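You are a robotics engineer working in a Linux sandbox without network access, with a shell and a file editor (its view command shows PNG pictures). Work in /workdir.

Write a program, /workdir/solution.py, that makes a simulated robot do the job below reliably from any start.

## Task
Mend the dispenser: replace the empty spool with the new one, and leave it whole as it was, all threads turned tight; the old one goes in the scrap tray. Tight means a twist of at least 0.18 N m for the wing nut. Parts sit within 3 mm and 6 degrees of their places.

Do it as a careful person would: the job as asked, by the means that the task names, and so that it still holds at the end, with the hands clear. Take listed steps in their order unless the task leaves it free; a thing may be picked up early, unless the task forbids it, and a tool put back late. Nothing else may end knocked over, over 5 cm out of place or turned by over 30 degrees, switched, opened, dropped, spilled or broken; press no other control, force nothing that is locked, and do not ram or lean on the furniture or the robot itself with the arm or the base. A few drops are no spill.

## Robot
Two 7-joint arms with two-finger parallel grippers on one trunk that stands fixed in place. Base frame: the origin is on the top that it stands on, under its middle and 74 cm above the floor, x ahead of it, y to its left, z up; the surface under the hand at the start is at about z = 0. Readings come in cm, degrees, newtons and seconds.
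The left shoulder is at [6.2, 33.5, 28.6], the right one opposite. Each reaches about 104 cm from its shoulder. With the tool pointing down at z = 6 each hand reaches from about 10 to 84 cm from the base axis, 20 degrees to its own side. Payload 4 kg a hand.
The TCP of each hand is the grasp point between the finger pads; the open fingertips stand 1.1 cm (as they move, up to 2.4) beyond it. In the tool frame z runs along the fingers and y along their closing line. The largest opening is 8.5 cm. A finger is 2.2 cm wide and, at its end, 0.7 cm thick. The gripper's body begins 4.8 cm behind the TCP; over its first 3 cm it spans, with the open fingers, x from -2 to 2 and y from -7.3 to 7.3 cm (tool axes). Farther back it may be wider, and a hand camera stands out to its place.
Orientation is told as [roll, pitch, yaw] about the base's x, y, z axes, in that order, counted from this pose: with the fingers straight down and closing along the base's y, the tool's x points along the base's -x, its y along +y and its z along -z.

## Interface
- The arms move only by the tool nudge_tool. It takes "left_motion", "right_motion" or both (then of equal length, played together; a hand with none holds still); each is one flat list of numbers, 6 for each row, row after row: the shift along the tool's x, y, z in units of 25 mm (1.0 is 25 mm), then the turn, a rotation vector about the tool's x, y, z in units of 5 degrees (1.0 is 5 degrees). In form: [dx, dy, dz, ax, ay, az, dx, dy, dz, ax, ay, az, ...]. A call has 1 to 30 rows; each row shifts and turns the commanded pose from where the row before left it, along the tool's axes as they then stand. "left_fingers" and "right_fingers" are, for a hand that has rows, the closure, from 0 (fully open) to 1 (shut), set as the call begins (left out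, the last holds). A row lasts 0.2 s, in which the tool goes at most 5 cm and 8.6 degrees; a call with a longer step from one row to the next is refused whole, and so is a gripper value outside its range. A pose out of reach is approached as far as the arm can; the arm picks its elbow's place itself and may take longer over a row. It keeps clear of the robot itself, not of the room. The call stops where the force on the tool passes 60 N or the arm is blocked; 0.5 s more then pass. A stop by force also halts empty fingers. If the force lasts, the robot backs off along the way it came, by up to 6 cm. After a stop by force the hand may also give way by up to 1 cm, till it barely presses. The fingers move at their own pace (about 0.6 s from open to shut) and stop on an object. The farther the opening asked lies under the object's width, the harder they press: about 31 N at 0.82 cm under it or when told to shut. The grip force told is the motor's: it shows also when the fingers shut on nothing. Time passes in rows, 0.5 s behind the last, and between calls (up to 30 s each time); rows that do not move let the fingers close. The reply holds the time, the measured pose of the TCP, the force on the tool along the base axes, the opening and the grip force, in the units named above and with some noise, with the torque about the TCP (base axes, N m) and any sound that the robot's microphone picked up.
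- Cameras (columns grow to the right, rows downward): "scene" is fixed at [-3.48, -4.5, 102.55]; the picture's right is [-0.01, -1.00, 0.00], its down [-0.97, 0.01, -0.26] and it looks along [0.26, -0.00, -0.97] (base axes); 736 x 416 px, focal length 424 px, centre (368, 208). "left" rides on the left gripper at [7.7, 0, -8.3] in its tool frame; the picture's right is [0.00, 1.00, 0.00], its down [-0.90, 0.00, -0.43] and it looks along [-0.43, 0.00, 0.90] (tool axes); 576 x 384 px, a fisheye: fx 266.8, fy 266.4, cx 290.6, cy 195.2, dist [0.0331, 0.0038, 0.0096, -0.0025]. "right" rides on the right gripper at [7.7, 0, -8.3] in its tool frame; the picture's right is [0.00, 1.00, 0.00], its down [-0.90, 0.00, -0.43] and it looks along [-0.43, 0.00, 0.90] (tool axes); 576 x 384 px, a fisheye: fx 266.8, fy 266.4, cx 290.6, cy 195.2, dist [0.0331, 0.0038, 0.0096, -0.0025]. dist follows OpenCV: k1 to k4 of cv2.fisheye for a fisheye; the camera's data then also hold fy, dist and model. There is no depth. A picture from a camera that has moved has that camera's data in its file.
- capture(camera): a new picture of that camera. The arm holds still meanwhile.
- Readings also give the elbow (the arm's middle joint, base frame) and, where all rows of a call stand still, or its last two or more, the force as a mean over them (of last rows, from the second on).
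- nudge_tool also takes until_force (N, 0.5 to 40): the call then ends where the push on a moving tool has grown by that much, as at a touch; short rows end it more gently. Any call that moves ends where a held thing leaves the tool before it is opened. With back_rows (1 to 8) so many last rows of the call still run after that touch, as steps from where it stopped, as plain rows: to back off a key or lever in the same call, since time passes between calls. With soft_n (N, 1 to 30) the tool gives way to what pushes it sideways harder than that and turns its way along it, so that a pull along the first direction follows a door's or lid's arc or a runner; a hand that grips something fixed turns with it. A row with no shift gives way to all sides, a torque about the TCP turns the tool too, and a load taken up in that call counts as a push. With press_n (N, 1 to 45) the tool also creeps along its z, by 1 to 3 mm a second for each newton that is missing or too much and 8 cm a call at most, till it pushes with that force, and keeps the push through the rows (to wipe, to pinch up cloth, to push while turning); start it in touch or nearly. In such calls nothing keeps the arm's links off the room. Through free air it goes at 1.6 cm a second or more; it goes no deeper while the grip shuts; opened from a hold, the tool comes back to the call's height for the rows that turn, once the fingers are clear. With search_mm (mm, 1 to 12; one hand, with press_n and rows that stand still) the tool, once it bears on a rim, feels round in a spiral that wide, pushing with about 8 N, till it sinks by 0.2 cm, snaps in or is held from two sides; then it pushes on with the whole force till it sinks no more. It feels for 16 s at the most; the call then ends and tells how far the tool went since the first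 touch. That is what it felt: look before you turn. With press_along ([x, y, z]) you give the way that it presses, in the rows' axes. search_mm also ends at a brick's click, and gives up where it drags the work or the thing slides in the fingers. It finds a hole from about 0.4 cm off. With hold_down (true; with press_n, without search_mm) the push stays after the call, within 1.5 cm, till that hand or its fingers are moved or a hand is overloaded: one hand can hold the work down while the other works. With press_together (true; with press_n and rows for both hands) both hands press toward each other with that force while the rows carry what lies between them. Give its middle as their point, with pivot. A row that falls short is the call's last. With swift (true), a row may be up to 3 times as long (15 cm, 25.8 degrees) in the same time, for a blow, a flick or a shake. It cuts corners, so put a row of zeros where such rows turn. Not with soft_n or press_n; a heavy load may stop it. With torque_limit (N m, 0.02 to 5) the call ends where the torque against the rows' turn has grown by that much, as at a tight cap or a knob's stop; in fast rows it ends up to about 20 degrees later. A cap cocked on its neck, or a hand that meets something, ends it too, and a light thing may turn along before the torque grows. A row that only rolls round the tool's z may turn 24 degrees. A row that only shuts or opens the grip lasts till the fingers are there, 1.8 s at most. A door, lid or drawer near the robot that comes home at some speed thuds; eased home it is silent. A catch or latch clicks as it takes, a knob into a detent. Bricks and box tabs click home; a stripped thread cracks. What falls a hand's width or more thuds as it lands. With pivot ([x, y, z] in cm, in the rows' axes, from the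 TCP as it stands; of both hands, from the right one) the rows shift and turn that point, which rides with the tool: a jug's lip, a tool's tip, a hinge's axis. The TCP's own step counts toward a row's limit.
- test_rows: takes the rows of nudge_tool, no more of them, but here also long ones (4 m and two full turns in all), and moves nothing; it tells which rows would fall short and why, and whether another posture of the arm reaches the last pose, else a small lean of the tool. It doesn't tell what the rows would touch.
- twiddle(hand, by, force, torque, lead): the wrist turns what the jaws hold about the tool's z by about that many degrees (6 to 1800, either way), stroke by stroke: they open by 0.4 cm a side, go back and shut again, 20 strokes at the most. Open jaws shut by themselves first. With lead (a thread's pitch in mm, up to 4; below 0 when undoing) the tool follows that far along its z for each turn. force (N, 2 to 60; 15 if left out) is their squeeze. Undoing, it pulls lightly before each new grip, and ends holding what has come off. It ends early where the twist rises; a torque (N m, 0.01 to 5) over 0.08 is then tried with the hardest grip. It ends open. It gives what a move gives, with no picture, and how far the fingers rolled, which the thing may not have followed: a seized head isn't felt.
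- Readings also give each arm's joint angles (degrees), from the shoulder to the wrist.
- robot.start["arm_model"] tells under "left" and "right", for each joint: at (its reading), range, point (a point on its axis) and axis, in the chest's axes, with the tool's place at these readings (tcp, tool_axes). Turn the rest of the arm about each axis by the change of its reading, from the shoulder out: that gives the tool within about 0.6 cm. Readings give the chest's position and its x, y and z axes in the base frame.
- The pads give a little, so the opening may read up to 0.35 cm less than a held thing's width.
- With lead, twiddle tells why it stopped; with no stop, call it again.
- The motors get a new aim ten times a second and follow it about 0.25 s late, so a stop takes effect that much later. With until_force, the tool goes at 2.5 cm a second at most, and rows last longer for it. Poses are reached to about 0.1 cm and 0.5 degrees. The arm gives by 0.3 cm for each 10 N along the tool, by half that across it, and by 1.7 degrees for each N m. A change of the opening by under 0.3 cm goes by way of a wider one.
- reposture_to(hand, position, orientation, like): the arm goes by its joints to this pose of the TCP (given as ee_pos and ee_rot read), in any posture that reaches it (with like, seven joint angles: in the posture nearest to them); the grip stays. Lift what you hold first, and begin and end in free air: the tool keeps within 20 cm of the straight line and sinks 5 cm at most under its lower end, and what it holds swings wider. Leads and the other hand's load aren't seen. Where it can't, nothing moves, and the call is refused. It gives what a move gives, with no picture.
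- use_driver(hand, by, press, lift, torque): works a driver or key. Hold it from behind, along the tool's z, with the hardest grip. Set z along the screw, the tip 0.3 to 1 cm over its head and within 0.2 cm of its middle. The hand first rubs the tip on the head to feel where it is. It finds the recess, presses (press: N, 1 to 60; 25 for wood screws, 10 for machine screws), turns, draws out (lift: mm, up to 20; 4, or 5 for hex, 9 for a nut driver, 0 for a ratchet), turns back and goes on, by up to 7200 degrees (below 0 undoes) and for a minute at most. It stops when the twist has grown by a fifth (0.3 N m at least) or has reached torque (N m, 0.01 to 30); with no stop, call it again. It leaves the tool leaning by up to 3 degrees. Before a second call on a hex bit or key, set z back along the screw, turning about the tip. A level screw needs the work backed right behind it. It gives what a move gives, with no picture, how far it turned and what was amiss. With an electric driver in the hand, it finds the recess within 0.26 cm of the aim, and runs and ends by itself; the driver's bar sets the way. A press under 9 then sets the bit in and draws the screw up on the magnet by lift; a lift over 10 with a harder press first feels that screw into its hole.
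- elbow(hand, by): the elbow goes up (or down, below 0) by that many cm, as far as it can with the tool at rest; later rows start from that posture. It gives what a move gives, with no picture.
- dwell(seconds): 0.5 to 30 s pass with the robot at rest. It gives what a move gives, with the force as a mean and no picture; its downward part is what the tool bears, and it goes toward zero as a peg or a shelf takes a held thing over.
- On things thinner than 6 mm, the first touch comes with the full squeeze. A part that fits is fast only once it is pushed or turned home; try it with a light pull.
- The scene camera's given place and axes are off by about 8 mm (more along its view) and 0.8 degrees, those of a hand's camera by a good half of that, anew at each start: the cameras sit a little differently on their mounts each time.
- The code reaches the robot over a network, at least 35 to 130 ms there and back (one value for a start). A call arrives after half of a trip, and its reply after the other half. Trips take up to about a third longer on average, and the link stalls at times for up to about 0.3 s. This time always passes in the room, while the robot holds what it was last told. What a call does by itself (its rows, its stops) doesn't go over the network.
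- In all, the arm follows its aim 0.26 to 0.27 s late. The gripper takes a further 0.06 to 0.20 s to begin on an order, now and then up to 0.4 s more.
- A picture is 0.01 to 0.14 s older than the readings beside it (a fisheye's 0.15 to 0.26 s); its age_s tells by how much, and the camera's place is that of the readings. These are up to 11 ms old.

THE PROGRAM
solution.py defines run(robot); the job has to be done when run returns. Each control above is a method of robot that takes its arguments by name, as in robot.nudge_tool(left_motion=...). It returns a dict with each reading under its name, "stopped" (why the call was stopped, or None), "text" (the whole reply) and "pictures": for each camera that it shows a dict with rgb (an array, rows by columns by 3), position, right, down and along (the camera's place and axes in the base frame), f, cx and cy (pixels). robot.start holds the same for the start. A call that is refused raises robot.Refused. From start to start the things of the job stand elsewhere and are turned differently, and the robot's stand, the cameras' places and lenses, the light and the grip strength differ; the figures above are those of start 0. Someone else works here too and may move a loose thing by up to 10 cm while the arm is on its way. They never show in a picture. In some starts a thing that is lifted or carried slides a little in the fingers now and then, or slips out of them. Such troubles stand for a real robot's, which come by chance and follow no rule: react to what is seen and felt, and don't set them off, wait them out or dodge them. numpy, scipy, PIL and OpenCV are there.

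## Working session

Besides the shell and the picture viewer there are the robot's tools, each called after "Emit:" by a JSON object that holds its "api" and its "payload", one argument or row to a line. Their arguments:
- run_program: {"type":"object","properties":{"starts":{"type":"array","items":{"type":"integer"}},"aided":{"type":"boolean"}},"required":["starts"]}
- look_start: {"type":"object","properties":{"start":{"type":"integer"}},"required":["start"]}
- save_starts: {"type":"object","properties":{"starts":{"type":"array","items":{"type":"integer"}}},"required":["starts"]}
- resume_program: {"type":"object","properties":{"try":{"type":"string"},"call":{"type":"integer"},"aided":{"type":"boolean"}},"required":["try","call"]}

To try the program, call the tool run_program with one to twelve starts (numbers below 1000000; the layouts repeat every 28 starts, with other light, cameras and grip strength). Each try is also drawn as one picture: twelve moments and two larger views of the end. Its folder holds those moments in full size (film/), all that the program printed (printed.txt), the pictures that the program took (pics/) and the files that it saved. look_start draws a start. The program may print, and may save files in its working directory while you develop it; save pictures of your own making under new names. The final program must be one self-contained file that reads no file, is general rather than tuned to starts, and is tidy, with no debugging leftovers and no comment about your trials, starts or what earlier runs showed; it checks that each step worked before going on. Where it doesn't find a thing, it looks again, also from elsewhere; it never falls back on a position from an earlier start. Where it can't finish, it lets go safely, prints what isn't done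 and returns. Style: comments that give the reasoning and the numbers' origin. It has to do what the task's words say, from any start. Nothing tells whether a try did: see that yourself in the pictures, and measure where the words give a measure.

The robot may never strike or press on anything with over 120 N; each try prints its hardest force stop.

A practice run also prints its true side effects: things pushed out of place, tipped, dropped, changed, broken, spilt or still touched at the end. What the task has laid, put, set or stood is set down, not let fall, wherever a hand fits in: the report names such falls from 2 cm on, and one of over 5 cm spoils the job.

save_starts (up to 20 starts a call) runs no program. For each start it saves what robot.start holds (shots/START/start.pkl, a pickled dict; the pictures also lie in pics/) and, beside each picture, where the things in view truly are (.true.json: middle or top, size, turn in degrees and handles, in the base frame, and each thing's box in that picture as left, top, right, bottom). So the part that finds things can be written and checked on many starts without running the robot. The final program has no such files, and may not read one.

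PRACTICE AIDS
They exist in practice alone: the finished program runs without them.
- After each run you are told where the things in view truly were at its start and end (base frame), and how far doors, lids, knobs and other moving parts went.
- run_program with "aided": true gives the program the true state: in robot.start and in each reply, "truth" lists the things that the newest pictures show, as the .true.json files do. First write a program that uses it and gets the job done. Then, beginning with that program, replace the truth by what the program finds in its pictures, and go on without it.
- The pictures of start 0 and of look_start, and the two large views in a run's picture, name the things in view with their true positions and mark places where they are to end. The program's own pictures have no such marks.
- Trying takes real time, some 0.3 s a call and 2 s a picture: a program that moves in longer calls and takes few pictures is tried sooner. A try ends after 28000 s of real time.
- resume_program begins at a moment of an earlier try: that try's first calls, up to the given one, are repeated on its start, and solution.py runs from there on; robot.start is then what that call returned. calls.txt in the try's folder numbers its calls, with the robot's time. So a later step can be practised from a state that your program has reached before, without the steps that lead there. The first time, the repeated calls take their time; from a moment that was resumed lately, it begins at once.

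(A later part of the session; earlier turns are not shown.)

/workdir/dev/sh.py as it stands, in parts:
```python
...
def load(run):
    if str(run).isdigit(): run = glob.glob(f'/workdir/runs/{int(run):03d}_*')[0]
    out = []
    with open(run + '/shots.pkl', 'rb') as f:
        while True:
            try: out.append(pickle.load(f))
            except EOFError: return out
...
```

```bash
cd /workdir; cat src/z_debug.py src/z_fault.py src/z_p.py; cat dev/ev.sh dev/lg.sh dev/sh.py dev/off.py dev/ed.py; ls runs | tail -30; ls runs/025_start5
```

```text
# ---------------- development hooks (not part of the final program) ----------------
import pickle as _pk, os as _os, re as _re, time as _time, traceback as _tb
_CUT = 150; _LOG = open('log.txt', 'w'); _SHOTS = []; _LAST = {}; _TRUTH = {}; _DEPTH = [0]
_m = _re.search(r'start(\d+)', _os.getcwd()); START = int(_m.group(1)) if _m else -1
_SHORT = {'dispenser foot': 'F', 'brake disc': 'D', 'wing nut': 'N', 'empty spool': 'E', 'spool': 'S', 'scrap tray': 'T'}
_NAME = {FOOT: 'dispenser foot', DISC: 'brake disc', NUT: 'wing nut', OLD: 'empty spool', NEW: 'spool', TRAY: 'scrap tray', STACK: 'dispenser foot'}
def note(*a): print(' ' * _DEPTH[0] + ' '.join(str(x) for x in a), file=_LOG, flush=True)
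def _f(v, n=2): return ' '.join(f'{x:.{n}f}' for x in v)
def _truth(r):
    out = []
    for t in r.get('truth', []) or []:
        if t['name'] in _SHORT and 'centre' in t:
            _TRUTH[t['name']] = t
            s = f"{_SHORT[t['name']]}({_f(t['centre'], 1)} y{t['yaw']:.0f} t{t['tilt']})"
            if _LAST.get(t['name']) != s: out.append(s); _LAST[t['name']] = s
    return ' '.join(out)
def _show(x):
    if isinstance(x, Body):
        t = _TRUTH.get(_NAME.get(x.part))
        e = f" err {_f((x.middle - t['centre'])[:2])} tz {t['centre'][2]} ty {t['yaw']} tt {t['tilt']}" if t else ''
        return f"<{x.part.name} {_f(x.middle)} h{x.heading:.0f} l{x.lean:.0f}{e}>"
    if isinstance(x, Part): return x.name
    if isinstance(x, Pose): return f"P[{_f(x.p, 1)} y{x.yaw:.0f} t{x.tilt:.0f}]"
    if isinstance(x, Match): return f"{x.score:.2f}{_show(x.body)}"
    if isinstance(x, View): return f"v{getattr(x, 'picture').get('_n', 's')}"
    if isinstance(x, np.ndarray): return '[' + _f(x.ravel()[:6], 1) + ']'
    if isinstance(x, (list, tuple)): return '(' + ', '.join(_show(y) for y in x[:4]) + ')'
    if isinstance(x, float): return f'{x:.2f}'
    return str(x)[:30] if isinstance(x, (int, str, bool, type(None), np.bool_)) else type(x).__name__
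def _wrap(cls, name, enter=True):
    f = getattr(cls, name)
    def g(self, *a, **k):
        if enter: note('>', name, *map(_show, a))
        _DEPTH[0] += 1; t = _time.process_time()
        try: r = f(self, *a, **k)
        except Exception as e:
            _DEPTH[0] -= 1; note('!', name, repr(e)[:150]); raise
        _DEPTH[0] -= 1
        if r is not None or not enter: note('<', name, *([] if enter else map(_show, a)), '=', _show(r), f'[{_time.process_time() - t:.1f}s]')
        return r
    setattr(cls, name, g)
for _n in 'survey inspect find pick park scrap over_spindle thread unscrew screw_on tighten recover shift set_down'.split(): _wrap(Job, _n)
for _n in 'calibrate choose candidates recheck check_dispenser engaged release'.split(): _wrap(Job, _n, False)
_fit = fit
def fit(views, body, *a, **k):
    r = _fit(views, body, *a, **k)
    note('fit', _show(views), _show(r), f'share {max(v.share(r.body) for v in views):.2f}', _f(k['mount']) if 'mount' in k else '')
    return r
_look = Job.look
def _look2(self):
    v = _look(self); a = self.arm; v.picture['_n'] = len(_SHOTS); _SHOTS.append(1)
    with open('shots.pkl', 'ab') as f:
        _pk.dump(dict(pic=v.picture, p=a.p, R=a.R, gap=a.gap, truth=self.robot.shot.get('truth'), mount=self.mount.copy(), tag=''), f)
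    return v
Job.look = _look2
class _Spy:
    def __init__(self, robot): self._r = robot; self.calls = 0; self.job = None; _truth(robot.start)
    def __getattr__(self, n): return getattr(self._r, n)
    def capture(self, **k):
        self.shot = self._r.capture(**k); self.calls += 1; note('pic', len(_SHOTS), _truth(self.shot)); return self.shot
    def nudge_tool(self, **k):
        r = self._r.nudge_tool(**k); self.calls += 1
        s = 'left' if 'left_motion' in k else 'right'
        ex = [l for l in r['text'].split('\n') if not l.startswith(('left_', 'right_', 'chest', 'clock', 'right joints', 'left joints', 'stops so far'))]
        q = r[s + '_joint angles']; o = {a[:5]: (round(b, 2) if isinstance(b, float) else b) for a, b in k.items() if 'motion' not in a}
        _tr = _truth(r); j = _JOB[0]; tt = _TRUTH.get(_NAME.get(j.held.part)) if j and j.held and s == 'right' else None
        if tt:
            R = Rotation.from_euler("xyz", r['right_ee_rot'], degrees=True).as_matrix() @ TOOL_DOWN
            ex.insert(0, 'dH[' + _f(R.T @ (np.array(tt['centre']) - r['right_ee_pos']) - j.held.middle, 2) + ']')
        note(f"{r['clock']:.0f} {s[0]} n{len(k[s + '_motion']) // 6} {o or ''} p {_f(r[s + '_ee_pos'])} r {_f(r[s + '_ee_rot'], 1)} F {_f(r[s + '_force'], 1)} Tz {r[s + '_torque'][2]} gap {r[s + '_finger_gap']} q7 {q[6]:.0f} el {_f(r[s + '_elbow'], 0)}", _tr, *[e.replace('(right hand)', '').split('; the commanded')[0][:_CUT] for e in ex])
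        return r
_JOB = [None]; _init = Job.__init__
def _init2(self, robot): _init(self, robot); _JOB[0] = self
Job.__init__ = _init2
_leave = Job.leave
def _leave2(self):
    b = self.bench; cv2.imwrite('bench.png', np.clip(128 + 12 * b.depth, 0, 255).astype(np.uint8)[::-1, ::-1]); _leave(self)
Job.leave = _leave2
_run = run
def run(robot):
    try: _run(_Spy(robot))
    except Exception: note(_tb.format_exc()); raise

# fault injection for testing the recovery (development only)
_RNG = np.random.default_rng(START + _SEED); _F = dict(budget=None, held=None, left=0)
_shift = Job.shift
def _shift2(self, part, put):
    _F['left'] = int(_RNG.random() < _PROB.get(part, 0)); return _shift(self, part, put)
Job.shift = _shift2
_nudge = _Spy.nudge_tool
def _nudge2(self, **k):
    j = _JOB[0]
    if j and j.held and 'right_motion' in k and _F['left'] and not {'press_n', 'torque_limit'} & set(k):
        if _F['held'] is not j.held: _F['held'] = j.held; _F['budget'] = _RNG.uniform(1, 32)
        rows = np.reshape(k['right_motion'], (-1, 6)); cum = np.cumsum(2.5 * np.linalg.norm(rows[:, :3], axis=1))
        if cum[-1] > _F['budget']:
            n = int(np.argmax(cum > _F['budget'])) + 1; _F['left'] = 0
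            _nudge(self, **dict(k, right_motion=k['right_motion'][:6 * n]))
            note('FAULT', j.held.part.name)
            g = j.arm.gap
            _nudge(self, right_motion=[0.0] * 12, right_fingers=max(0, 1 - (g + 3) / OPEN))
            r = dict(_nudge(self, right_motion=[0.0] * 18, right_fingers=1.0)); r['stopped'] = 'INJECTED drop'
            return r
        _F['budget'] -= cum[-1]
    return _nudge(self, **k)
_Spy.nudge_tool = _nudge2

_SEED = 0; _PROB = {NUT: 0.8, DISC: 0.5, OLD: 0.7, NEW: 0.7}
#!/bin/bash
# ev.sh RUN START [N] : high-level events after the first fault
f=/workdir/runs/$(printf %03d $1)_start$2/log.txt
grep -n -A${A:-0} "FAULT\|left the tool\|^ *! \|< inspect\|> inspect\|< choose\|> shift\|> park\|< release\|> recover\|< recheck" $f | grep -v "recheck.*<dispenser\|recheck.*<scrap" | awk -v s=${S:-0} -F: '$1>=s' | sed 's/ *\([<>!]\)/ \1/; s/wing nut/nut/g; s/generator = //; s/< recheck v[0-9]* <[^>]*>/< recheck/; s/< release <[^>]*>/< release/' | cut -c1-${W:-130} | head -n ${3:-60}
#!/bin/bash
# lg.sh RUN START FROM_PATTERN N [occurrence]
f=/workdir/runs/$(printf %03d $1)_start$2/log.txt
l=$(grep -n -- "$3" $f | sed -n "${5:-1}p" | cut -d: -f1)
tail -n +$l $f | grep -v "pic [0-9]* *$\|< check_disp\|< recheck.*<dispenser\|fit (v[0-9]*) 0.[5-9].<dispenser" | head -n $4 | sed 's/ el [-0-9]* [-0-9]* [-0-9]* / /; s/the force on the tool changed by as much as was asked/FORCE/; s/stopped in row/stop/; s/the torque grew by the amount asked/TORQUE/; s/^ *//; s/wing nut/nut/g' | cut -c1-${W:-190}
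import pickle, sys, glob, numpy as np
from PIL import Image, ImageDraw
def load(run):
    if str(run).isdigit(): run = glob.glob(f'/workdir/runs/{int(run):03d}_*')[0]
    out = []
    with open(run + '/shots.pkl', 'rb') as f:
        while True:
            try: out.append(pickle.load(f))
            except EOFError: return out
def sheet(ims, labels, cols, scale=1.0, out='/tmp/m.png'):
    ims = [Image.fromarray(np.ascontiguousarray(i)) for i in ims]
    ims = [i.resize((int(i.width*scale), int(i.height*scale)), Image.LANCZOS) for i in ims]
    w = max(i.width for i in ims); h = max(i.height for i in ims)
    m = Image.new('RGB', (w*cols, h*((len(ims)+cols-1)//cols)))
    for k, i in enumerate(ims):
        ImageDraw.Draw(i).text((3, 3), str(labels[k]), fill=(255, 255, 0))
        m.paste(i, ((k % cols)*w, (k//cols)*h))
    m.save(out)
import sys; sys.path.insert(0,'/workdir/dev')
from sh import *
from layouts import truths
import time, types
def prog():
    m=types.ModuleType('prog'); sys.modules['prog']=m
    exec(''.join(open(f'/workdir/src/{n}.py').read() for n in 'a_head b_parts c_vision d_arm e_bench f_job'.split()), m.__dict__); return {k:v for k,v in m.__dict__.items() if not k.startswith('__')}
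class Fake:
    def __init__(s,n): s.start=pickle.load(open(f'/workdir/shots/{n}/start.pkl','rb'))
def tr(s,name):
    t=[t for t in s['truth'] or [] if t['name']==name and 'centre' in t]
    return t[0] if t else None
def sub(f, a, b):
    f = f'/workdir/src/{f}.py'; s = open(f).read(); assert s.count(a) == 1, (s.count(a), f, a); open(f, 'w').write(s.replace(a, b))
def cut(f, a, b, new):
    f = f'/workdir/src/{f}.py'; s = open(f).read(); i = s.index(a); j = s.index(b, i); open(f, 'w').write(s[:i] + new + s[j:])
023_start4
023_start5
023_start6
023_start7
023_start8
023_start9
024_start11
024_start13
024_start14
024_start16
024_start17
024_start18
024_start19
024_start20
024_start6
024_start7
024_start8
024_start9
025_start0
025_start2
025_start22
025_start23
025_start24
025_start25
025_start27
025_start3
025_start35
025_start4
025_start5
025_start6
bench.png
calls.txt
film
film.png
log.txt
pics
printed.txt
shots.pkl
solution.py
```

```bash
cd /workdir; dev/ev.sh 025 5 120 | cut -c1-220
```

```text
grep: /workdir/runs/021_start5/log.txt: No such file or directory
```

```bash
cd /workdir; dev/ev.sh 25 5 90 | cut -c1-170; cat runs/025_start5/printed.txt
```

```text
27: > inspect <scrap tray 23.62 -32.90 1.25 h0 l0 err 0.12 0.10 tz 1.3 ty -90.0 tt 0>
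38: < inspect = <scrap tray 23.74 -32.75 1.25 h1 l0 err 0.24 0.25 tz 1.3 ty -90.0 tt 0> [3.3s]
42: > inspect <new spool 18.49 -75.77 2.90 h0 l0 err 0.19 -0.07 tz 2.9 ty 116.0 tt 0>
55: < inspect = <new spool 18.32 -75.73 2.90 h-1 l0 err 0.02 -0.03 tz 2.9 ty 116.0 tt 0> [5.0s]
57: > shift nut method
59: < choose (P[23.3 -58.6 11.8 y-320 t0], True) [1.3s]
66: < recheck = <nut 23.35 -58.68 10.20 h-137 l0 err 0.05 -0.08 tz 10.2 ty -139.0 tt 0> [0.1s]
128: > park
130: < choose (P[7.6 -61.4 2.8 y-267 t0], None) [2.1s]
138: < recheck = <nut 7.57 -61.31 1.10 h-87 l0 err 0.07 -0.11 tz 1.1 ty -88.0 tt 0> [0.2s]
139: < release = <nut 7.57 -61.31 1.10 h-87 l0 err 0.07 -0.11 tz 1.1 ty -88.0 tt 0> [0.2s]
141: > shift brake disc method
143: < choose (P[23.3 -58.6 10.5 y-236 t0], True) [1.6s]
150: < recheck = <brake disc 23.36 -58.69 8.50 h-1 l0 err 0.06 -0.09 tz 8.5 ty -139.0 tt 0> [0.0s]
155: > park
157: < choose (P[29.8 -76.4 2.5 y-241 t0], None) [1.9s]
165: < recheck = <brake disc 29.95 -76.62 0.60 h-5 l0 err 0.05 -0.02 tz 0.6 ty -144.0 tt 0> [0.1s]
166: < release = <brake disc 29.95 -76.62 0.60 h-5 l0 err 0.05 -0.02 tz 0.6 ty -144.0 tt 0> [0.2s]
168: > shift empty spool method
170: < choose (P[23.5 -58.8 8.1 y-236 t16], True) [1.5s]
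177: < recheck = <empty spool 23.40 -58.68 5.00 h-1 l0 err 0.10 -0.08 tz 5.0 ty -139.0 tt 0> [0.0s]
186:  FAULT empty spool
189: ! scrap Trouble('INJECTED drop')
190: > recover empty spool
200: > inspect <empty spool 22.57 -40.93 2.81 h144 l90 err -0.83 -0.03 tz 3.4 ty -169.0 tt 108>
214: > inspect <empty spool 23.63 -58.34 5.00 h0 l0 err 0.23 -17.44 tz 3.4 ty -169.0 tt 108>
229: > inspect <empty spool 33.65 -57.43 2.81 h96 l90 err 10.25 -16.53 tz 3.4 ty -169.0 tt 108>
247: > inspect <empty spool 33.25 -35.85 2.81 h96 l90 err 9.85 5.05 tz 3.4 ty -169.0 tt 108>
261: > inspect <empty spool 27.65 -31.60 3.21 h96 l90 err 4.25 9.30 tz 3.4 ty -169.0 tt 108>
274: > inspect <empty spool 18.45 -76.12 8.61 h156 l90 err -4.95 -35.22 tz 3.4 ty -169.0 tt 108>
292: > inspect <empty spool 26.14 -67.54 2.81 h12 l90 err 2.74 -26.64 tz 3.4 ty -169.0 tt 108>
306: > inspect <empty spool 39.68 -37.98 2.81 h96 l90 err 16.28 2.92 tz 3.4 ty -169.0 tt 108>
319: > inspect <empty spool 48.02 -48.06 2.81 h96 l90 err 24.62 -7.16 tz 3.4 ty -169.0 tt 108>
337: > inspect <empty spool 10.21 -52.66 2.81 h36 l90 err -13.19 -11.76 tz 3.4 ty -169.0 tt 108>
346: > inspect <empty spool 27.16 -28.41 3.21 h84 l90 err 3.76 12.49 tz 3.4 ty -169.0 tt 108>
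360: > inspect <empty spool 26.91 -56.44 4.36 h120 l90 err 3.51 -15.54 tz 3.4 ty -169.0 tt 108>
380: > inspect <empty spool 27.25 -37.66 3.30 h0 l0 err 3.85 3.24 tz 3.4 ty -169.0 tt 108>
394: > inspect <empty spool 15.48 -63.06 2.81 h120 l90 err -7.92 -22.16 tz 3.4 ty -169.0 tt 108>
406: > inspect <empty spool 21.40 -49.61 2.81 h12 l90 err -2.00 -8.71 tz 3.4 ty -169.0 tt 108>
424: > inspect <empty spool 29.22 -61.33 2.81 h0 l90 err 5.82 -20.43 tz 3.4 ty -169.0 tt 108>
437: > inspect <empty spool 25.97 -49.70 2.81 h168 l90 err 2.57 -8.80 tz 3.4 ty -169.0 tt 108>
449: > inspect <empty spool -10.75 -51.85 2.81 h168 l90 err -34.15 -10.95 tz 3.4 ty -169.0 tt 108>
461: > inspect <empty spool 26.37 -59.95 4.36 h24 l90 err 2.97 -19.05 tz 3.4 ty -169.0 tt 108>
476: > inspect <empty spool 21.99 -53.72 4.36 h168 l90 err -1.41 -12.82 tz 3.4 ty -169.0 tt 108>
491: > inspect <empty spool 27.57 -46.56 2.81 h48 l90 err 4.17 -5.66 tz 3.4 ty -169.0 tt 108>
509: > inspect <empty spool 51.65 -69.04 2.81 h0 l90 err 28.25 -28.14 tz 3.4 ty -169.0 tt 108>
522: > inspect <empty spool 49.45 -66.44 2.90 h0 l0 err 26.05 -25.54 tz 3.4 ty -169.0 tt 108>
535: > inspect <empty spool 49.25 -71.84 2.81 h0 l90 err 25.85 -30.94 tz 3.4 ty -169.0 tt 108>
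553: > inspect <empty spool 24.85 -33.60 3.21 h84 l90 err 1.45 7.30 tz 3.4 ty -169.0 tt 108>
566: > inspect <empty spool 47.31 -35.60 2.90 h0 l0 err 23.91 5.30 tz 3.4 ty -169.0 tt 108>
579: > inspect <empty spool 21.58 -29.25 3.21 h0 l90 err -1.82 11.65 tz 3.4 ty -169.0 tt 108>
597: > inspect <empty spool 16.85 -47.72 2.81 h12 l90 err -6.55 -6.82 tz 3.4 ty -169.0 tt 108>
608: > inspect <empty spool 12.73 -35.85 2.81 h72 l90 err -10.67 5.05 tz 3.4 ty -169.0 tt 108>
619: > inspect <empty spool 19.22 -56.56 4.36 h60 l90 err -4.18 -15.66 tz 3.4 ty -169.0 tt 108>
639: > inspect <empty spool 18.91 -61.82 4.36 h132 l90 err -4.49 -20.92 tz 3.4 ty -169.0 tt 108>
654: > inspect <empty spool 21.96 -71.51 2.81 h144 l90 err -1.44 -30.61 tz 3.4 ty -169.0 tt 108>
663: > inspect <empty spool -4.75 -68.81 2.81 h156 l90 err -28.15 -27.91 tz 3.4 ty -169.0 tt 108>
677: > inspect <empty spool 44.45 -57.94 2.81 h60 l90 err 21.05 -17.04 tz 3.4 ty -169.0 tt 108>
690: > inspect <empty spool 30.16 -77.81 4.10 h0 l0 err 6.76 -36.91 tz 3.4 ty -169.0 tt 108>
705: > inspect <empty spool 43.13 -64.99 2.81 h84 l90 err 19.73 -24.09 tz 3.4 ty -169.0 tt 108>
718: ! find Trouble('the empty spool is nowhere to be seen')
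719: ! pick Trouble('the empty spool is nowhere to be seen')
720: > recover empty spool
730: > inspect <empty spool 22.85 -41.01 2.81 h144 l90 err -0.55 -0.11 tz 3.4 ty -169.0 tt 108>
744: > inspect <empty spool 23.63 -58.34 5.00 h0 l0 err 0.23 -17.44 tz 3.4 ty -169.0 tt 108>
759: > inspect <empty spool 23.32 -49.54 2.81 h12 l90 err -0.08 -8.64 tz 3.4 ty -169.0 tt 108>
778: > inspect <empty spool 49.73 -61.77 2.90 h0 l0 err 26.33 -20.87 tz 3.4 ty -169.0 tt 108>
791: > inspect <empty spool 18.45 -76.12 8.61 h156 l90 err -4.95 -35.22 tz 3.4 ty -169.0 tt 108>
804: > inspect <empty spool 27.65 -31.60 3.21 h96 l90 err 4.25 9.30 tz 3.4 ty -169.0 tt 108>
822: > inspect <empty spool 26.14 -67.54 2.81 h12 l90 err 2.74 -26.64 tz 3.4 ty -169.0 tt 108>
837: > inspect <empty spool 48.45 -65.85 2.81 h84 l90 err 25.05 -24.95 tz 3.4 ty -169.0 tt 108>
850: > inspect <empty spool 43.68 -64.53 2.81 h108 l90 err 20.28 -23.63 tz 3.4 ty -169.0 tt 108>
868: > inspect <empty spool 50.45 -40.06 2.81 h168 l90 err 27.05 0.84 tz 3.4 ty -169.0 tt 108>
881: > inspect <empty spool 27.40 -28.41 3.21 h84 l90 err 4.00 12.49 tz 3.4 ty -169.0 tt 108>
894: > inspect <empty spool 26.91 -56.44 4.36 h120 l90 err 3.51 -15.54 tz 3.4 ty -169.0 tt 108>
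914: > inspect <empty spool 15.48 -63.06 2.81 h120 l90 err -7.92 -22.16 tz 3.4 ty -169.0 tt 108>
927: > inspect <empty spool 27.25 -37.86 3.30 h0 l0 err 3.85 3.04 tz 3.4 ty -169.0 tt 108>
941: < inspect = <empty spool 23.32 -41.12 2.49 h145 l83 err -0.08 -0.22 tz 3.4 ty -169.0 tt 108> [7.5s]
943: < choose (P[23.7 -40.8 3.7 y-140 t24], False) [0.8s]
947: < recheck = None [0.2s]
954: > inspect <empty spool 23.32 -40.96 2.81 h144 l90 err -0.08 -0.06 tz 3.4 ty -169.0 tt 108>
968: > inspect <empty spool 27.81 -33.78 3.21 h84 l90 err 4.41 7.12 tz 3.4 ty -169.0 tt 108>
982: > inspect <empty spool 24.33 -35.80 3.21 h96 l90 err 0.93 5.10 tz 3.4 ty -169.0 tt 108>
1000: > inspect <empty spool 21.99 -33.79 3.21 h96 l90 err -1.41 7.11 tz 3.4 ty -169.0 tt 108>
1013: > inspect <empty spool 20.52 -42.58 2.81 h0 l90 err -2.88 -1.68 tz 3.4 ty -169.0 tt 108>
1027: < inspect = <empty spool 23.04 -40.87 2.60 h145 l84 err -0.36 0.03 tz 3.4 ty -169.0 tt 108> [4.7s]
1029: < choose (P[23.4 -40.5 3.8 y-140 t24], False) [1.1s]
1033: < recheck = None [0.3s]
1040: > inspect <empty spool 23.21 -40.87 2.81 h144 l90 err -0.19 0.03 tz 3.4 ty -169.0 tt 108>
1054: > inspect <empty spool 27.70 -33.86 3.21 h84 l90 err 4.30 7.04 tz 3.4 ty -169.0 tt 108>
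empty spool: INJECTED drop
empty spool: the empty spool is nowhere to be seen
empty spool: stopped in row 30 (right hand): the force on the tool passed its limit at 60 N (the readings are from after the stop); the commanded pose is now the measured one
new spool: the new spool slipped out
new spool: INJECTED drop
new spool: the new spool does not go down the spindle
brake disc: INJECTED drop
The dispenser is mended.
```

```bash
cd /workdir; dev/ev.sh 25 6 90 | cut -c1-170; cat runs/025_start6/printed.txt | head -20
```

```text
27: > inspect <scrap tray 28.99 -33.41 1.25 h0 l0 err 0.49 -0.41 tz 1.3 ty -90.0 tt 0>
38: < inspect = <scrap tray 28.70 -33.26 1.25 h-1 l0 err 0.20 -0.26 tz 1.3 ty -90.0 tt 0> [3.8s]
42: > inspect <new spool 25.68 -80.20 2.90 h0 l0 err -0.62 0.00 tz 2.9 ty 171.0 tt 0>
55: < inspect = <new spool 26.26 -80.27 2.90 h3 l0 err -0.04 -0.07 tz 2.9 ty 171.0 tt 0> [5.6s]
57: > shift nut method
59: < choose (P[21.9 -52.1 11.8 y-244 t0], True) [1.2s]
66: < recheck = <nut 21.93 -52.09 10.20 h117 l0 err 0.03 0.01 tz 10.2 ty -61.0 tt 0> [0.1s]
142: > park
144: < choose (P[8.1 -60.1 2.7 y-266 t0], None) [2.3s]
146:   FAULT nut
149: ! set_down Trouble('INJECTED drop')
150: ! park Trouble('INJECTED drop')
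151: > recover nut
161: > inspect <nut 20.95 -53.68 10.01 h135 l90 err 5.75 3.72 tz 1.1 ty 158.0 tt 0>
176: > inspect <nut 15.11 -57.43 1.10 h165 l0 err -0.09 -0.03 tz 1.1 ty 158.0 tt 0>
191: < inspect = <nut 15.15 -57.48 1.10 h161 l0 err -0.05 -0.08 tz 1.1 ty 158.0 tt 0> [19.8s]
193: < choose (P[15.2 -57.5 2.7 y-304 t0], False) [1.4s]
197: < recheck = <nut 15.23 -57.45 1.10 h160 l0 err 0.03 -0.05 tz 1.1 ty 158.0 tt 0> [0.2s]
203: > park
205: < choose (P[8.1 -60.0 2.6 y-266 t0], None) [2.4s]
211: > inspect <nut 8.09 -60.10 1.10 h-162 l0 err -0.01 -0.10 tz 1.1 ty -162.0 tt 0>
226: < inspect = <nut 8.06 -60.02 1.10 h18 l0 err -0.04 -0.02 tz 1.1 ty -162.0 tt 0> [13.5s]
227: < release = <nut 8.06 -60.02 1.10 h18 l0 err -0.04 -0.02 tz 1.1 ty -162.0 tt 0> [13.5s]
229: > shift brake disc method
231: < choose (P[21.9 -52.1 10.5 y-230 t0], True) [1.8s]
238: < recheck = <brake disc 21.93 -52.12 8.50 h0 l0 err 0.03 -0.02 tz 8.5 ty -61.0 tt 0> [0.0s]
243: > park
245: < choose (P[19.1 -67.8 2.7 y-249 t0], None) [2.4s]
247:   FAULT brake disc
250: ! set_down Trouble('INJECTED drop')
251: ! park Trouble('INJECTED drop')
252: > recover brake disc
262: > inspect <brake disc 20.85 -62.77 0.60 h0 l0 err -0.15 0.03 tz 0.6 ty -53.0 tt 0>
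275: < inspect = <brake disc 20.98 -62.85 0.60 h0 l0 err -0.02 -0.05 tz 0.6 ty -53.0 tt 0> [3.5s]
277: < choose (P[21.0 -62.9 2.6 y-243 t0], True) [1.6s]
281: < recheck = <brake disc 20.96 -62.82 0.60 h0 l0 err -0.04 -0.02 tz 0.6 ty -53.0 tt 0> [0.1s]
289: > park
291: < choose (P[19.2 -67.9 2.6 y-249 t0], None) [2.4s]
299: < recheck = <brake disc 19.19 -67.92 0.60 h-5 l0 err -0.01 -0.02 tz 0.6 ty -60.0 tt 0> [0.1s]
300: < release = <brake disc 19.19 -67.92 0.60 h-5 l0 err -0.01 -0.02 tz 0.6 ty -60.0 tt 0> [0.1s]
302: > shift empty spool method
304: < choose (P[22.0 -52.2 8.1 y-200 t8], True) [1.3s]
311: < recheck = <empty spool 21.93 -52.15 5.00 h0 l0 err 0.03 -0.05 tz 5.0 ty -61.0 tt 0> [0.0s]
324: < choose (P[28.6 -33.3 6.4 y-181 t8], None) [2.3s]
332: < recheck = <empty spool 28.52 -33.32 3.30 h19 l0 err -0.08 -0.02 tz 3.3 ty -40.0 tt 0> [0.1s]
333: < release = <empty spool 28.52 -33.32 3.30 h19 l0 err -0.08 -0.02 tz 3.3 ty -40.0 tt 0> [0.2s]
335: > shift new spool method
337: < choose (P[26.3 -80.3 6.0 y-247 t0], True) [2.1s]
341: < recheck = <new spool 26.27 -80.25 2.90 h3 l0 err -0.03 -0.05 tz 2.9 ty 171.0 tt 0> [0.1s]
348: < choose (P[21.9 -52.1 8.1 y-200 t0], None) [0.1s]
350:   FAULT new spool
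353: ! over_spindle Trouble('INJECTED drop')
354: ! thread Trouble('INJECTED drop')
355: > recover new spool
365: > inspect <new spool 26.15 -70.01 2.81 h24 l90 err -0.15 0.09 tz 2.7 ty -158.0 tt 90>
378: < inspect = <new spool 26.30 -70.13 2.68 h20 l87 err 0.00 -0.03 tz 2.7 ty -158.0 tt 90> [3.9s]
380: < choose (P[26.4 -70.3 3.7 y-250 t8], False) [0.9s]
384: < recheck = <new spool 26.33 -70.15 2.68 h19 l87 err 0.03 -0.05 tz 2.7 ty -158.0 tt 90> [0.2s]
390: > park
392: < choose (P[30.0 -65.1 4.2 y-274 t-58], None) [2.1s]
398: > inspect <new spool 29.96 -66.08 3.77 h-3 l21 err -0.14 -1.08 tz 2.9 ty -112.0 tt 0>
411: < inspect = <new spool 30.05 -65.06 2.90 h3 l0 err -0.05 -0.06 tz 2.9 ty -112.0 tt 0> [3.6s]
412: < release = <new spool 30.05 -65.06 2.90 h3 l0 err -0.05 -0.06 tz 2.9 ty -112.0 tt 0> [3.6s]
415: < choose (P[30.0 -65.1 6.0 y-233 t0], True) [1.4s]
419: < recheck = <new spool 30.02 -65.04 2.90 h3 l0 err -0.08 -0.04 tz 2.9 ty -112.0 tt 0> [0.1s]
428: < choose (P[21.8 -52.1 8.2 y-200 t0], None) [0.2s]
443: < recheck = <new spool 21.88 -52.11 5.00 h0 l0 err -0.02 -0.01 tz 5.0 ty -79.0 tt 0> [0.1s]
444: < release = <new spool 21.88 -52.11 5.00 h0 l0 err -0.02 -0.01 tz 5.0 ty -79.0 tt 0> [0.2s]
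445: > shift brake disc method
447: < choose (P[19.2 -67.9 2.6 y-249 t0], True) [1.5s]
451: < recheck = <brake disc 19.19 -67.89 0.60 h-6 l0 err -0.01 0.01 tz 0.6 ty -60.0 tt 0> [0.1s]
459: < choose (P[21.8 -52.0 10.7 y-230 t0], None) [0.2s]
461:   FAULT brake disc
464: ! over_spindle Trouble('INJECTED drop')
465: ! thread Trouble('INJECTED drop')
466: > recover brake disc
476: > inspect <brake disc 21.92 -52.12 8.50 h0 l0 err 0.02 -0.02 tz 8.5 ty -48.0 tt 0>
491: < inspect = <brake disc 21.89 -52.12 8.50 h1 l0 err -0.01 -0.02 tz 8.5 ty -48.0 tt 0> [4.6s]
493: < choose (P[21.9 -52.1 10.5 y-230 t0], True) [1.6s]
500: < recheck = <brake disc 21.91 -52.12 8.50 h1 l0 err 0.01 -0.02 tz 8.5 ty -48.0 tt 0> [0.0s]
508: < choose (P[21.9 -52.2 10.6 y-230 t0], None) [0.2s]
523: < recheck = <brake disc 21.99 -52.10 8.50 h-0 l0 err -0.01 -0.00 tz 8.5 ty -49.0 tt 0> [0.1s]
524: < release = <brake disc 21.99 -52.10 8.50 h-0 l0 err -0.01 -0.00 tz 8.5 ty -49.0 tt 0> [0.1s]
525: > shift nut method
527: < choose (P[8.1 -60.0 2.7 y-342 t0], True) [1.3s]
531: < recheck = <nut 8.08 -60.02 1.10 h18 l0 err -0.02 -0.02 tz 1.1 ty -162.0 tt 0> [0.1s]
539:   FAULT nut
542: ! over_spindle Trouble('INJECTED drop')
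543: ! screw_on Trouble('INJECTED drop')
544: > recover nut
wing nut: INJECTED drop
brake disc: INJECTED drop
new spool: INJECTED drop
brake disc: INJECTED drop
wing nut: INJECTED drop
wing nut: the fingers missed the wing nut
wing nut: the wing nut is not where it seemed to be
wing nut: stopped in row 17 (right hand): the held thing left the tool; the commanded pose is now the measured one
wing nut: the wing nut is not where it seemed to be
wing nut: the fingers missed the wing nut
wing nut: the wing nut is not where it seemed to be
wing nut: the fingers met something on the way down to the wing nut
wing nut: the fingers met something on the way down to the wing nut
wing nut: the wing nut is not where it seemed to be
wing nut: the fingers met something on the way down to the wing nut
wing nut: the wing nut is not where it seemed to be
Stopped: gave up on the wing nut. Not done: screw the wing nut on and tighten it
```

```bash
cd /workdir; S=544 dev/ev.sh 25 6 50 | cut -c1-150; for s in 0 2 22 23 24 25 27 3 35 4; do echo "== $s"; cat runs/025_start$s/printed.txt | cut -c1-100 | uniq -c| head -14; done
```

```text
544: > recover nut
554: > inspect <nut 19.77 -51.23 8.63 h165 l122 err 11.17 8.27 tz 1.1 ty -153.0 tt 0>
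569: > inspect <nut 20.64 -54.98 8.81 h165 l90 err 12.04 4.52 tz 1.1 ty -153.0 tt 0>
584: < inspect = <nut 20.96 -53.80 9.64 h124 l88 err 12.36 5.70 tz 1.1 ty -153.0 tt 0> [25.6s]
586: < choose (P[21.6 -53.4 11.2 y-147 t16], False) [0.9s]
590: < recheck = None [0.3s]
597: > inspect <nut 22.91 -50.58 10.01 h-15 l90 err 14.31 8.92 tz 1.1 ty -153.0 tt 0>
612: > inspect <nut 19.78 -53.13 10.01 h105 l90 err 11.18 6.37 tz 1.1 ty -153.0 tt 0>
627: > inspect <nut 20.36 -56.20 2.46 h-165 l90 err 11.76 3.30 tz 1.1 ty -153.0 tt 0>
647: > inspect <nut 22.96 -47.80 2.46 h15 l90 err 14.36 11.70 tz 1.1 ty -153.0 tt 0>
662: > inspect <nut 22.56 -38.92 0.91 h135 l90 err 13.96 20.58 tz 1.1 ty -153.0 tt 0>
677: < inspect = <nut 22.37 -39.37 0.82 h168 l89 err 13.77 20.13 tz 1.1 ty -153.0 tt 0> [16.4s]
679: < choose (P[22.5 -39.4 2.4 y-86 t-24], False) [1.6s]
683: < recheck = None [0.3s]
690: > inspect <nut 20.24 -50.66 10.01 h75 l90 err 11.64 8.84 tz 1.1 ty -153.0 tt 0>
705: > inspect <nut 22.57 -38.57 0.91 h135 l90 err 13.97 20.93 tz 1.1 ty -153.0 tt 0>
720: < inspect = <nut 22.56 -38.59 1.58 h127 l103 err 13.96 20.91 tz 1.1 ty -153.0 tt 0> [14.5s]
722: < choose (P[22.5 -39.3 3.4 y-230 t24], False) [1.2s]
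726: < recheck = <nut 22.26 -38.00 1.58 h122 l103 err 13.66 21.50 tz 1.1 ty -153.0 tt 0> [0.2s]
731: ! pick Trouble('the fingers missed the nut')
732: > recover nut
742: > inspect <nut 25.69 -29.90 1.50 h135 l0 err 17.09 29.60 tz 1.1 ty -153.0 tt 0>
757: > inspect <nut 20.21 -50.62 8.81 h60 l90 err 11.61 8.88 tz 1.1 ty -153.0 tt 0>
772: > inspect <nut 22.78 -38.34 1.13 h165 l122 err 14.18 21.16 tz 1.1 ty -153.0 tt 0>
787: < inspect = <nut 22.58 -37.65 1.00 h164 l87 err 13.98 21.85 tz 1.1 ty -153.0 tt 0> [20.0s]
789: < choose (P[22.8 -37.7 2.6 y-77 t-24], False) [1.5s]
793: < recheck = None [0.1s]
800: > inspect <nut 25.56 -30.05 1.50 h135 l0 err 16.96 29.45 tz 1.1 ty -153.0 tt 0>
815: > inspect <nut 21.16 -49.65 8.81 h45 l90 err 12.56 9.85 tz 1.1 ty -153.0 tt 0>
830: > inspect <nut 22.77 -37.84 0.91 h180 l90 err 14.17 21.66 tz 1.1 ty -153.0 tt 0>
845: < inspect = <nut 22.99 -37.68 1.00 h-179 l94 err 14.39 21.82 tz 1.1 ty -153.0 tt 0> [15.1s]
847: < choose (P[23.3 -38.1 2.8 y-163 t16], False) [1.1s]
851: < recheck = None [0.3s]
858: > inspect <nut 25.62 -30.17 1.50 h135 l0 err 17.02 29.33 tz 1.1 ty -153.0 tt 0>
873: > inspect <nut 20.85 -49.68 8.81 h60 l90 err 12.25 9.82 tz 1.1 ty -153.0 tt 0>
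888: > inspect <nut 25.06 -33.37 1.31 h180 l90 err 16.46 26.13 tz 1.1 ty -153.0 tt 0>
908: > inspect <nut 29.31 -27.60 1.31 h-90 l90 err 20.71 31.90 tz 1.1 ty -153.0 tt 0>
924: < inspect = <nut 31.69 -31.14 1.51 h-132 l93 err 23.09 28.36 tz 1.1 ty -153.0 tt 0> [37.5s]
926: < choose (P[32.2 -31.4 3.0 y-148 t8], False) [1.4s]
930: < recheck = <nut 30.63 -30.56 1.51 h2 l93 err 22.03 28.94 tz 1.1 ty -153.0 tt 0> [0.2s]
931: < choose (P[30.8 -30.7 2.9 y-119 t16], False) [1.3s]
935: < recheck = <nut 29.64 -30.60 1.51 h30 l93 err 21.04 28.90 tz 1.1 ty -153.0 tt 0> [0.2s]
936: ! pick Trouble('the nut is not where it seemed to be')
937: > recover nut
947: > inspect <nut 30.86 -30.93 1.31 h-15 l90 err 22.26 28.57 tz 1.1 ty -153.0 tt 0>
962: > inspect <nut 31.46 -35.94 1.13 h-150 l122 err 22.86 23.56 tz 1.1 ty -153.0 tt 0>
977: < inspect = <nut 31.87 -32.04 1.39 h-83 l76 err 23.27 27.46 tz 1.1 ty -153.0 tt 0> [36.8s]
979: < choose (P[31.7 -32.0 2.7 y-155 t16], False) [1.3s]
980:  1833 r n17 {'right': 0.31} p 31.76 -32.01 5.94 r -0.1 -16.4 -154.5 F -0.6 0.8 -0.3 Tz 0.0 gap 6.18 q7 61 el 26 -13 59 E(29.2
981: ! pick Trouble('stopped in row 17 (right hand): the held thing left the tool; the commanded pose is now the measured one')
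== 0
      1 wing nut: INJECTED drop
      1 brake disc: INJECTED drop
      1 wing nut: INJECTED drop
      1 Stopped: gave up on the wing nut. Not done: screw the wing nut on and tighten it
== 2
      1 wing nut: INJECTED drop
      1 empty spool: INJECTED drop
      1 brake disc: INJECTED drop
      1 wing nut: INJECTED drop
      1 The dispenser is mended.
== 22
      1 wing nut: INJECTED drop
      1 wing nut: the fingers missed the wing nut
      1 wing nut: the wing nut is nowhere to be seen
      1 wing nut: the wing nut is not where it seemed to be
      8 wing nut: no pose of the hand reaches the place
      1 Stopped: gave up on the wing nut. Not done: take the wing nut off; take the brake disc off; put the 
== 23
      1 wing nut: INJECTED drop
      1 brake disc: INJECTED drop
      1 empty spool: INJECTED drop
      1 new spool: INJECTED drop
      1 new spool: stopped in row 7 (right hand): the held thing left the tool; the commanded pose is now th
      1 wing nut: INJECTED drop
      1 The dispenser is mended.
== 24
      1 wing nut: INJECTED drop
      1 empty spool: INJECTED drop
      1 new spool: INJECTED drop
     10 new spool: no pose of the hand reaches the place
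      1 Stopped: gave up on the new spool. Not done: put the new spool on; put the brake disc back; screw th
== 25
      1 wing nut: INJECTED drop
      1 brake disc: INJECTED drop
      1 empty spool: INJECTED drop
      1 wing nut: INJECTED drop
      1 The dispenser is mended.
== 27
      1 wing nut: INJECTED drop
      3 wing nut: the fingers met something on the way down to the wing nut
      8 wing nut: a place is out of reach
      1 Stopped: gave up on the wing nut. Not done: take the wing nut off; take the brake disc off; put the 
== 3
      1 wing nut: INJECTED drop
      1 empty spool: INJECTED drop
      1 new spool: INJECTED drop
      1 wing nut: INJECTED drop
      1 The dispenser is mended.
== 35
      1 wing nut: INJECTED drop
      1 new spool: INJECTED drop
      1 The dispenser is mended.
== 4
      1 wing nut: the wing nut slipped out
      1 new spool: stopped in row 4 (right hand): the force on the tool changed by as much as was asked; the
      1 new spool: INJECTED drop
      5 new spool: no pose of the hand reaches the place
      1 Stopped: gave up on the new spool. Not done: put the new spool on; put the brake disc back; screw th
```

```bash
cd /workdir; grep -l "left the tool\|slipped out" runs/0{1,2}*/printed.txt | head -40; echo; for f in $(grep -l "left the tool\|slipped out" runs/0{1,2}*/printed.txt | grep -v 025_); do echo $f; head -3 $f | cut -c1-120; done
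```

```text
runs/013_start10/printed.txt
runs/015_start29/printed.txt
runs/015_start33/printed.txt
runs/015_start34/printed.txt
runs/015_start38/printed.txt
runs/022_start3/printed.txt
runs/023_start10/printed.txt
runs/023_start21/printed.txt
runs/023_start5/printed.txt
runs/025_start23/printed.txt
runs/025_start4/printed.txt
runs/025_start5/printed.txt
runs/025_start6/printed.txt

runs/013_start10/printed.txt
Traceback (most recent call last):
runs/015_start29/printed.txt
Traceback (most recent call last):
runs/015_start33/printed.txt
Traceback (most recent call last):
runs/015_start34/printed.txt
Traceback (most recent call last):
runs/015_start38/printed.txt
Traceback (most recent call last):
runs/022_start3/printed.txt
wing nut: the wing nut slipped out
wing nut: stopped in row 10 (right hand): the held thing left the tool; the commanded pose is now the measured one
The dispenser is mended.
runs/023_start10/printed.txt
brake disc: stopped in row 22 (right hand): the held thing left the tool; the commanded pose is now the measured one
The dispenser is mended.
runs/023_start21/printed.txt
new spool: stopped in row 9 (right hand): the held thing left the tool; the commanded pose is now the measured one
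new spool: stopped in row 9 (right hand): the held thing left the tool; the commanded pose is now the measured one
The dispenser is mended.
runs/023_start5/printed.txt
wing nut: stopped in row 20 (right hand): the held thing left the tool; the commanded pose is now the measured one
The dispenser is mended.
```

```bash
cd /workdir; n=$(grep -n "t-58\|t-5[0-9]" runs/025_start24/log.txt | tail -1 | cut -d: -f1); sed -n "$((n-8)),$((n+30))p" runs/025_start24/log.txt | grep -v "fit (\|pic " | cut -c1-200; echo; python - <<'E'
import pickle
s=pickle.load(open('/workdir/shots/24/start.pkl','rb'))
print(s['arm_model']['right']); print(s['right_joint angles'], s['right_ee_pos'], s['right_ee_rot'])
E
```

```text
  < recheck v43 <new spool 21.12 -73.09 2.76 h107 l89 err 0.02 -0.09 tz 2.7 ty -73.0 tt 90> = <new spool 21.15 -73.03 2.76 h106 l89 err 0.05 -0.03 tz 2.7 ty -73.0 tt 90> [0.3s]
  587 r n1  p 21.39 -73.02 8.99 r -0.2 -15.9 -163.3 F -0.3 0.7 0.4 Tz 0.0 gap 7.24 q7 24 el 3 -66 54 
  591 r n16 {'until': 6} p 21.40 -72.91 3.80 r -0.3 -15.9 -163.3 F 0.6 0.3 -0.6 Tz 0.02 gap 7.24 q7 20 el 4 -68 51 
  592 r n3 {'right': 1.0} p 21.39 -72.90 3.81 r -0.3 -15.9 -163.3 F 0.7 0.9 0.5 Tz 0.03 gap 5.21 q7 20 el 3 -68 51 
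  594 r n4 {'until': 8} p 21.44 -72.93 5.77 r -0.2 -15.9 -163.3 F 0.5 -0.3 -0.8 Tz 0.01 gap 5.21 q7 21 el 3 -67 53 S(21.2 -73.0 4.6 y-73 t90) dH[0.05 0.00 0.11]
 > park
  > set_down [22.7 -70.9 0.0]
   < choose generator = (P[21.8 -70.4 4.0 y-206 t-58], None) [1.9s]
   600 r n15  p 21.84 -70.40 6.99 r -0.3 58.0 153.1 F -0.4 -0.5 0.2 Tz 0.0 gap 5.21 q7 -32 el -32 -51 28 S(22.8 -70.9 6.4 y-117 t164) dH[0.05 0.02 0.15]
   602 r n16 {'until': 4} p 21.78 -70.39 4.11 r -0.2 58.0 153.1 F -0.7 1.4 0.7 Tz 0.01 gap 5.21 q7 -29 el -32 -51 24 S(22.7 -70.8 3.5 y-117 t164) dH[-0.01 -0.05 0.09] stopped in row 8 : the force on t
    604 r n3 {'right': 0.15} p 21.78 -70.38 4.11 r -0.2 58.0 153.1 F 0.2 0.6 -0.3 Tz 0.0 gap 7.29 q7 -29 el -32 -51 25 S(22.7 -70.8 2.9 y-117 t180) dH[-0.52 -0.04 0.41]
    607 r n13 {'until': 8} p 21.74 -70.39 10.23 r -0.2 57.9 153.1 F 0.0 0.3 0.2 Tz -0.02 gap 7.29 q7 -32 el -32 -51 32 
    608 r n2  p 21.74 -70.40 10.22 r -0.2 58.0 153.1 F 0.0 -1.5 0.3 Tz 0.0 gap 7.29 q7 -32 el -32 -51 32 
    > inspect <new spool 22.61 -70.81 3.56 h63 l17 err -0.09 -0.01 tz 2.9 ty -117.0 tt 180>
     612 r n13 {'right': 0.0} p 22.67 -70.78 15.54 r 0.0 0.0 -171.1 F -0.5 0.2 0.7 Tz 0.0 gap 8.49 q7 -100 el 15 -49 67 
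     615 r n13 {'right': 0.0} p 22.70 -70.74 15.53 r 0.0 -0.1 113.9 F 0.1 0.2 -0.3 Tz -0.02 gap 8.49 q7 -151 el 25 -44 64 
     618 r n13 {'right': 0.0} p 22.67 -70.79 15.54 r -0.2 0.2 46.7 F 0.5 0.3 0.2 Tz 0.01 gap 8.49 q7 -175 el 44 -52 32  right hand out of reach, approached as far as the arm can: row 10 (row 10: joint
    < inspect = <new spool 22.77 -70.87 2.90 h5 l0 err 0.07 -0.07 tz 2.9 ty -117.0 tt 180> [4.7s]
   < release <new spool 22.61 -70.81 3.56 h63 l17 err -0.09 -0.01 tz 2.9 ty -117.0 tt 180> = <new spool 22.77 -70.87 2.90 h5 l0 err 0.07 -0.07 tz 2.9 ty -117.0 tt 180> [4.7s]
  < set_down = <new spool 22.77 -70.87 2.90 h5 l0 err 0.07 -0.07 tz 2.9 ty -117.0 tt 180> [6.7s]
 > pick new spool
  ! choose Trouble('no pose of the hand reaches the place')
 ! pick Trouble('no pose of the hand reaches the place')
 > recover new spool
  633 r n3 {'right': 0.0} p 22.58 -70.70 15.53 r -0.2 0.1 46.7 F -0.9 0.4 -0.1 Tz -0.01 gap 8.49 q7 -175 el 44 -52 33 
  635 r n10 {'until': 8} p 22.30 -70.71 18.93 r -0.2 0.1 46.7 F 0.0 0.7 0.2 Tz 0.01 gap 8.49 q7 -175 el 43 -52 35  right hand out of reach, approached as far as the arm can: row 8 (row 8: joint 6, 7 a
 > pick new spool
  > find new spool [22.7 -70.8 0.0]
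   636 r n7 {'right': 0.0} p 22.27 -70.64 18.92 r -0.2 0.1 46.7 F 1.1 -0.6 -0.7 Tz -0.01 gap 8.49 q7 -175 el 43 -52 35  right hand out of reach, approached as far as the arm can: row 2 (row 2: joint 6

{'at': [-69.94, 4.71, 21.3, 89.95, -1.72, 85.66, -88.7], 'range': [[-175.0, 175.0], [-126.0, 126.0], [-175.0, 175.0], [2.0, 145.0], [-175.0, 175.0], [-117.0, 117.0], [-175.0, 175.0]], 'point': [[6.0, -33.0, -12.83], [5.5, -33.18, 0.0], [5.49, -35.02, 20.97], [6.72, -36.66, 41.92], [6.88, -57.45, 40.32], [6.66, -68.01, 39.52], [6.68, -68.01, 22.78]], 'axis': [[0.0, 0.0, 1.0], [0.9393, 0.343, 0.0], [-0.0281, 0.0771, -0.9966], [0.9993, -0.0206, -0.0298], [0.0228, 0.9969, 0.0756], [0.9997, -0.0228, 0.0001], [-0.0001, 0.0001, 1.0]], 'slides': [False, False, False, False, False, False, False], 'tcp': [6.68, -68.01, 8.57], 'tool_axes': [[-1.0, 0.0001, -0.0001], [0.0001, 1.0, -0.0001], [0.0001, -0.0001, -1.0]]}
[-69.9, 4.7, 21.3, 90.0, -1.7, 85.7, -88.7] [6.68, -68.0, 37.14] [0.0, 0.0, 0.0]
```

```bash
cd /workdir; n=$(grep -n "t-58\|t-5[0-9]" runs/025_start4/log.txt | tail -1 | cut -d: -f1); sed -n "$((n-2)),$((n+36))p" runs/025_start4/log.txt | grep -v "fit (\|pic " | cut -c1-200; tail -5 runs/025_start4/calls.txt | cut -c1-200; grep -c . runs/025_start4/calls.txt
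```

```text
 > park
  > set_down [24.7 -13.3 0.0]
   < choose generator = (P[25.3 -14.0 4.3 y-53 t-58], None) [2.0s]
   514 r n30  p 25.93 -13.53 13.45 r 0.0 50.8 -73.4 F 0.0 -0.5 -0.1 Tz 0.02 gap 4.97 q7 46 el 29 -67 39 S(25.8 -13.2 12.0 y-55 t39) dH[-0.85 -0.03 0.04]
   516 r n8  p 25.26 -14.03 7.46 r 0.1 57.8 -53.5 F 0.5 -0.3 -0.2 Tz -0.02 gap 4.97 q7 71 el 33 -66 26 S(24.9 -13.6 6.1 y-37 t32) dH[-0.81 -0.04 0.05]
   518 r n16 {'until': 4} p 25.38 -14.00 5.28 r 0.2 57.8 -53.5 F 0.1 0.5 2.0 Tz -0.01 gap 4.97 q7 72 el 32 -65 24 S(25.1 -13.6 3.9 y-37 t32) dH[-0.86 0.01 -0.00] stopped in row 6 : the force on the to
    519 r n3 {'right': 0.15} p 25.38 -14.00 5.28 r 0.2 57.8 -53.5 F -0.5 -0.1 0.1 Tz 0.01 gap 7.2 q7 72 el 32 -65 24 S(27.2 -16.3 2.9 y-17 t0) dH[-3.53 0.10 -2.36]
    523 r n13 {'until': 8} p 25.33 -14.02 11.60 r 0.2 57.7 -53.5 F -0.3 -0.7 0.6 Tz 0.01 gap 7.2 q7 68 el 33 -65 28 
    524 r n2  p 25.33 -14.01 11.59 r 0.2 57.8 -53.5 F -0.6 0.3 -0.7 Tz 0.0 gap 7.2 q7 68 el 33 -65 28 
    > inspect <new spool 24.82 -13.23 4.63 h-142 l23 err -2.38 3.07 tz 2.9 ty -17.0 tt 0>
     526 r n11 {'right': 0.0} p 24.84 -13.32 16.85 r 0.0 0.0 -58.7 F -0.6 -0.7 -0.1 Tz -0.03 gap 8.51 q7 29 el 27 -40 65 
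     530 r n13 {'right': 0.0} p 24.84 -13.31 16.93 r -0.1 -0.1 -133.9 F -0.2 -0.3 0.5 Tz -0.01 gap 8.51 q7 -20 el 17 -34 69 
     533 r n13 {'right': 0.0} p 24.89 -13.33 16.92 r -0.1 -0.1 151.5 F 0.0 -0.1 0.4 Tz 0.04 gap 8.51 q7 -92 el 16 -34 70 
    < inspect = <new spool 27.10 -16.29 2.90 h4 l0 err -0.10 0.01 tz 2.9 ty -17.0 tt 0> [2.9s]
   < release <new spool 24.82 -13.23 4.63 h-142 l23 err -2.38 3.07 tz 2.9 ty -17.0 tt 0> = <new spool 27.10 -16.29 2.90 h4 l0 err -0.10 0.01 tz 2.9 ty -17.0 tt 0> [2.9s]
  < set_down = <new spool 27.10 -16.29 2.90 h4 l0 err -0.10 0.01 tz 2.9 ty -17.0 tt 0> [5.0s]
 > pick new spool
  < choose generator = (P[27.1 -16.3 6.0 y-142 t0], True) [1.9s]
  541 r n12 {'right': 0.16} p 27.24 -16.28 8.94 r -0.2 -0.2 -141.6 F 0.7 0.0 -0.8 Tz 0.02 gap 7.09 q7 -56 el 29 -37 63 
  < recheck v42 <new spool 27.10 -16.29 2.90 h4 l0 err -0.10 0.01 tz 2.9 ty -17.0 tt 0> = <new spool 27.14 -16.30 2.90 h4 l0 err -0.06 -0.00 tz 2.9 ty -17.0 tt 0> [0.1s]
  542 r n1  p 27.25 -16.27 8.96 r -0.2 -0.1 -141.6 F -0.1 0.5 -0.4 Tz 0.0 gap 7.09 q7 -56 el 29 -37 63 
  543 r n2  p 27.14 -16.34 8.98 r -0.2 -0.1 -141.6 F 0.9 -0.8 -0.3 Tz -0.02 gap 7.09 q7 -56 el 29 -37 64 
  546 r n12 {'until': 6} p 27.04 -16.39 6.05 r -0.3 -0.2 -141.7 F -0.3 0.4 0.1 Tz 0.02 gap 7.09 q7 -63 el 31 -35 62 
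  547 r n3 {'right': 1.0} p 27.05 -16.40 6.07 r -0.2 -0.1 -141.7 F 1.2 -1.2 3.3 Tz 0.03 gap 5.56 q7 -63 el 31 -35 62 
  549 r n4 {'until': 8} p 27.08 -16.39 8.04 r -0.1 -0.2 -141.7 F -0.5 -0.4 -0.8 Tz -0.02 gap 5.56 q7 -58 el 30 -37 63 S(27.2 -16.3 4.9 y-17 t0) dH[0.02 0.01 -0.03]
 > thread
  > over_spindle
   ! choose Trouble('no pose of the hand reaches the place')
  ! over_spindle Trouble('no pose of the hand reaches the place')
 ! thread Trouble('no pose of the hand reaches the place')
381 703.6 s test_rows
382 706.0 s nudge_tool
383 707.2 s nudge_tool
384 709.8 s nudge_tool
385 711.6 s nudge_tool
385
```

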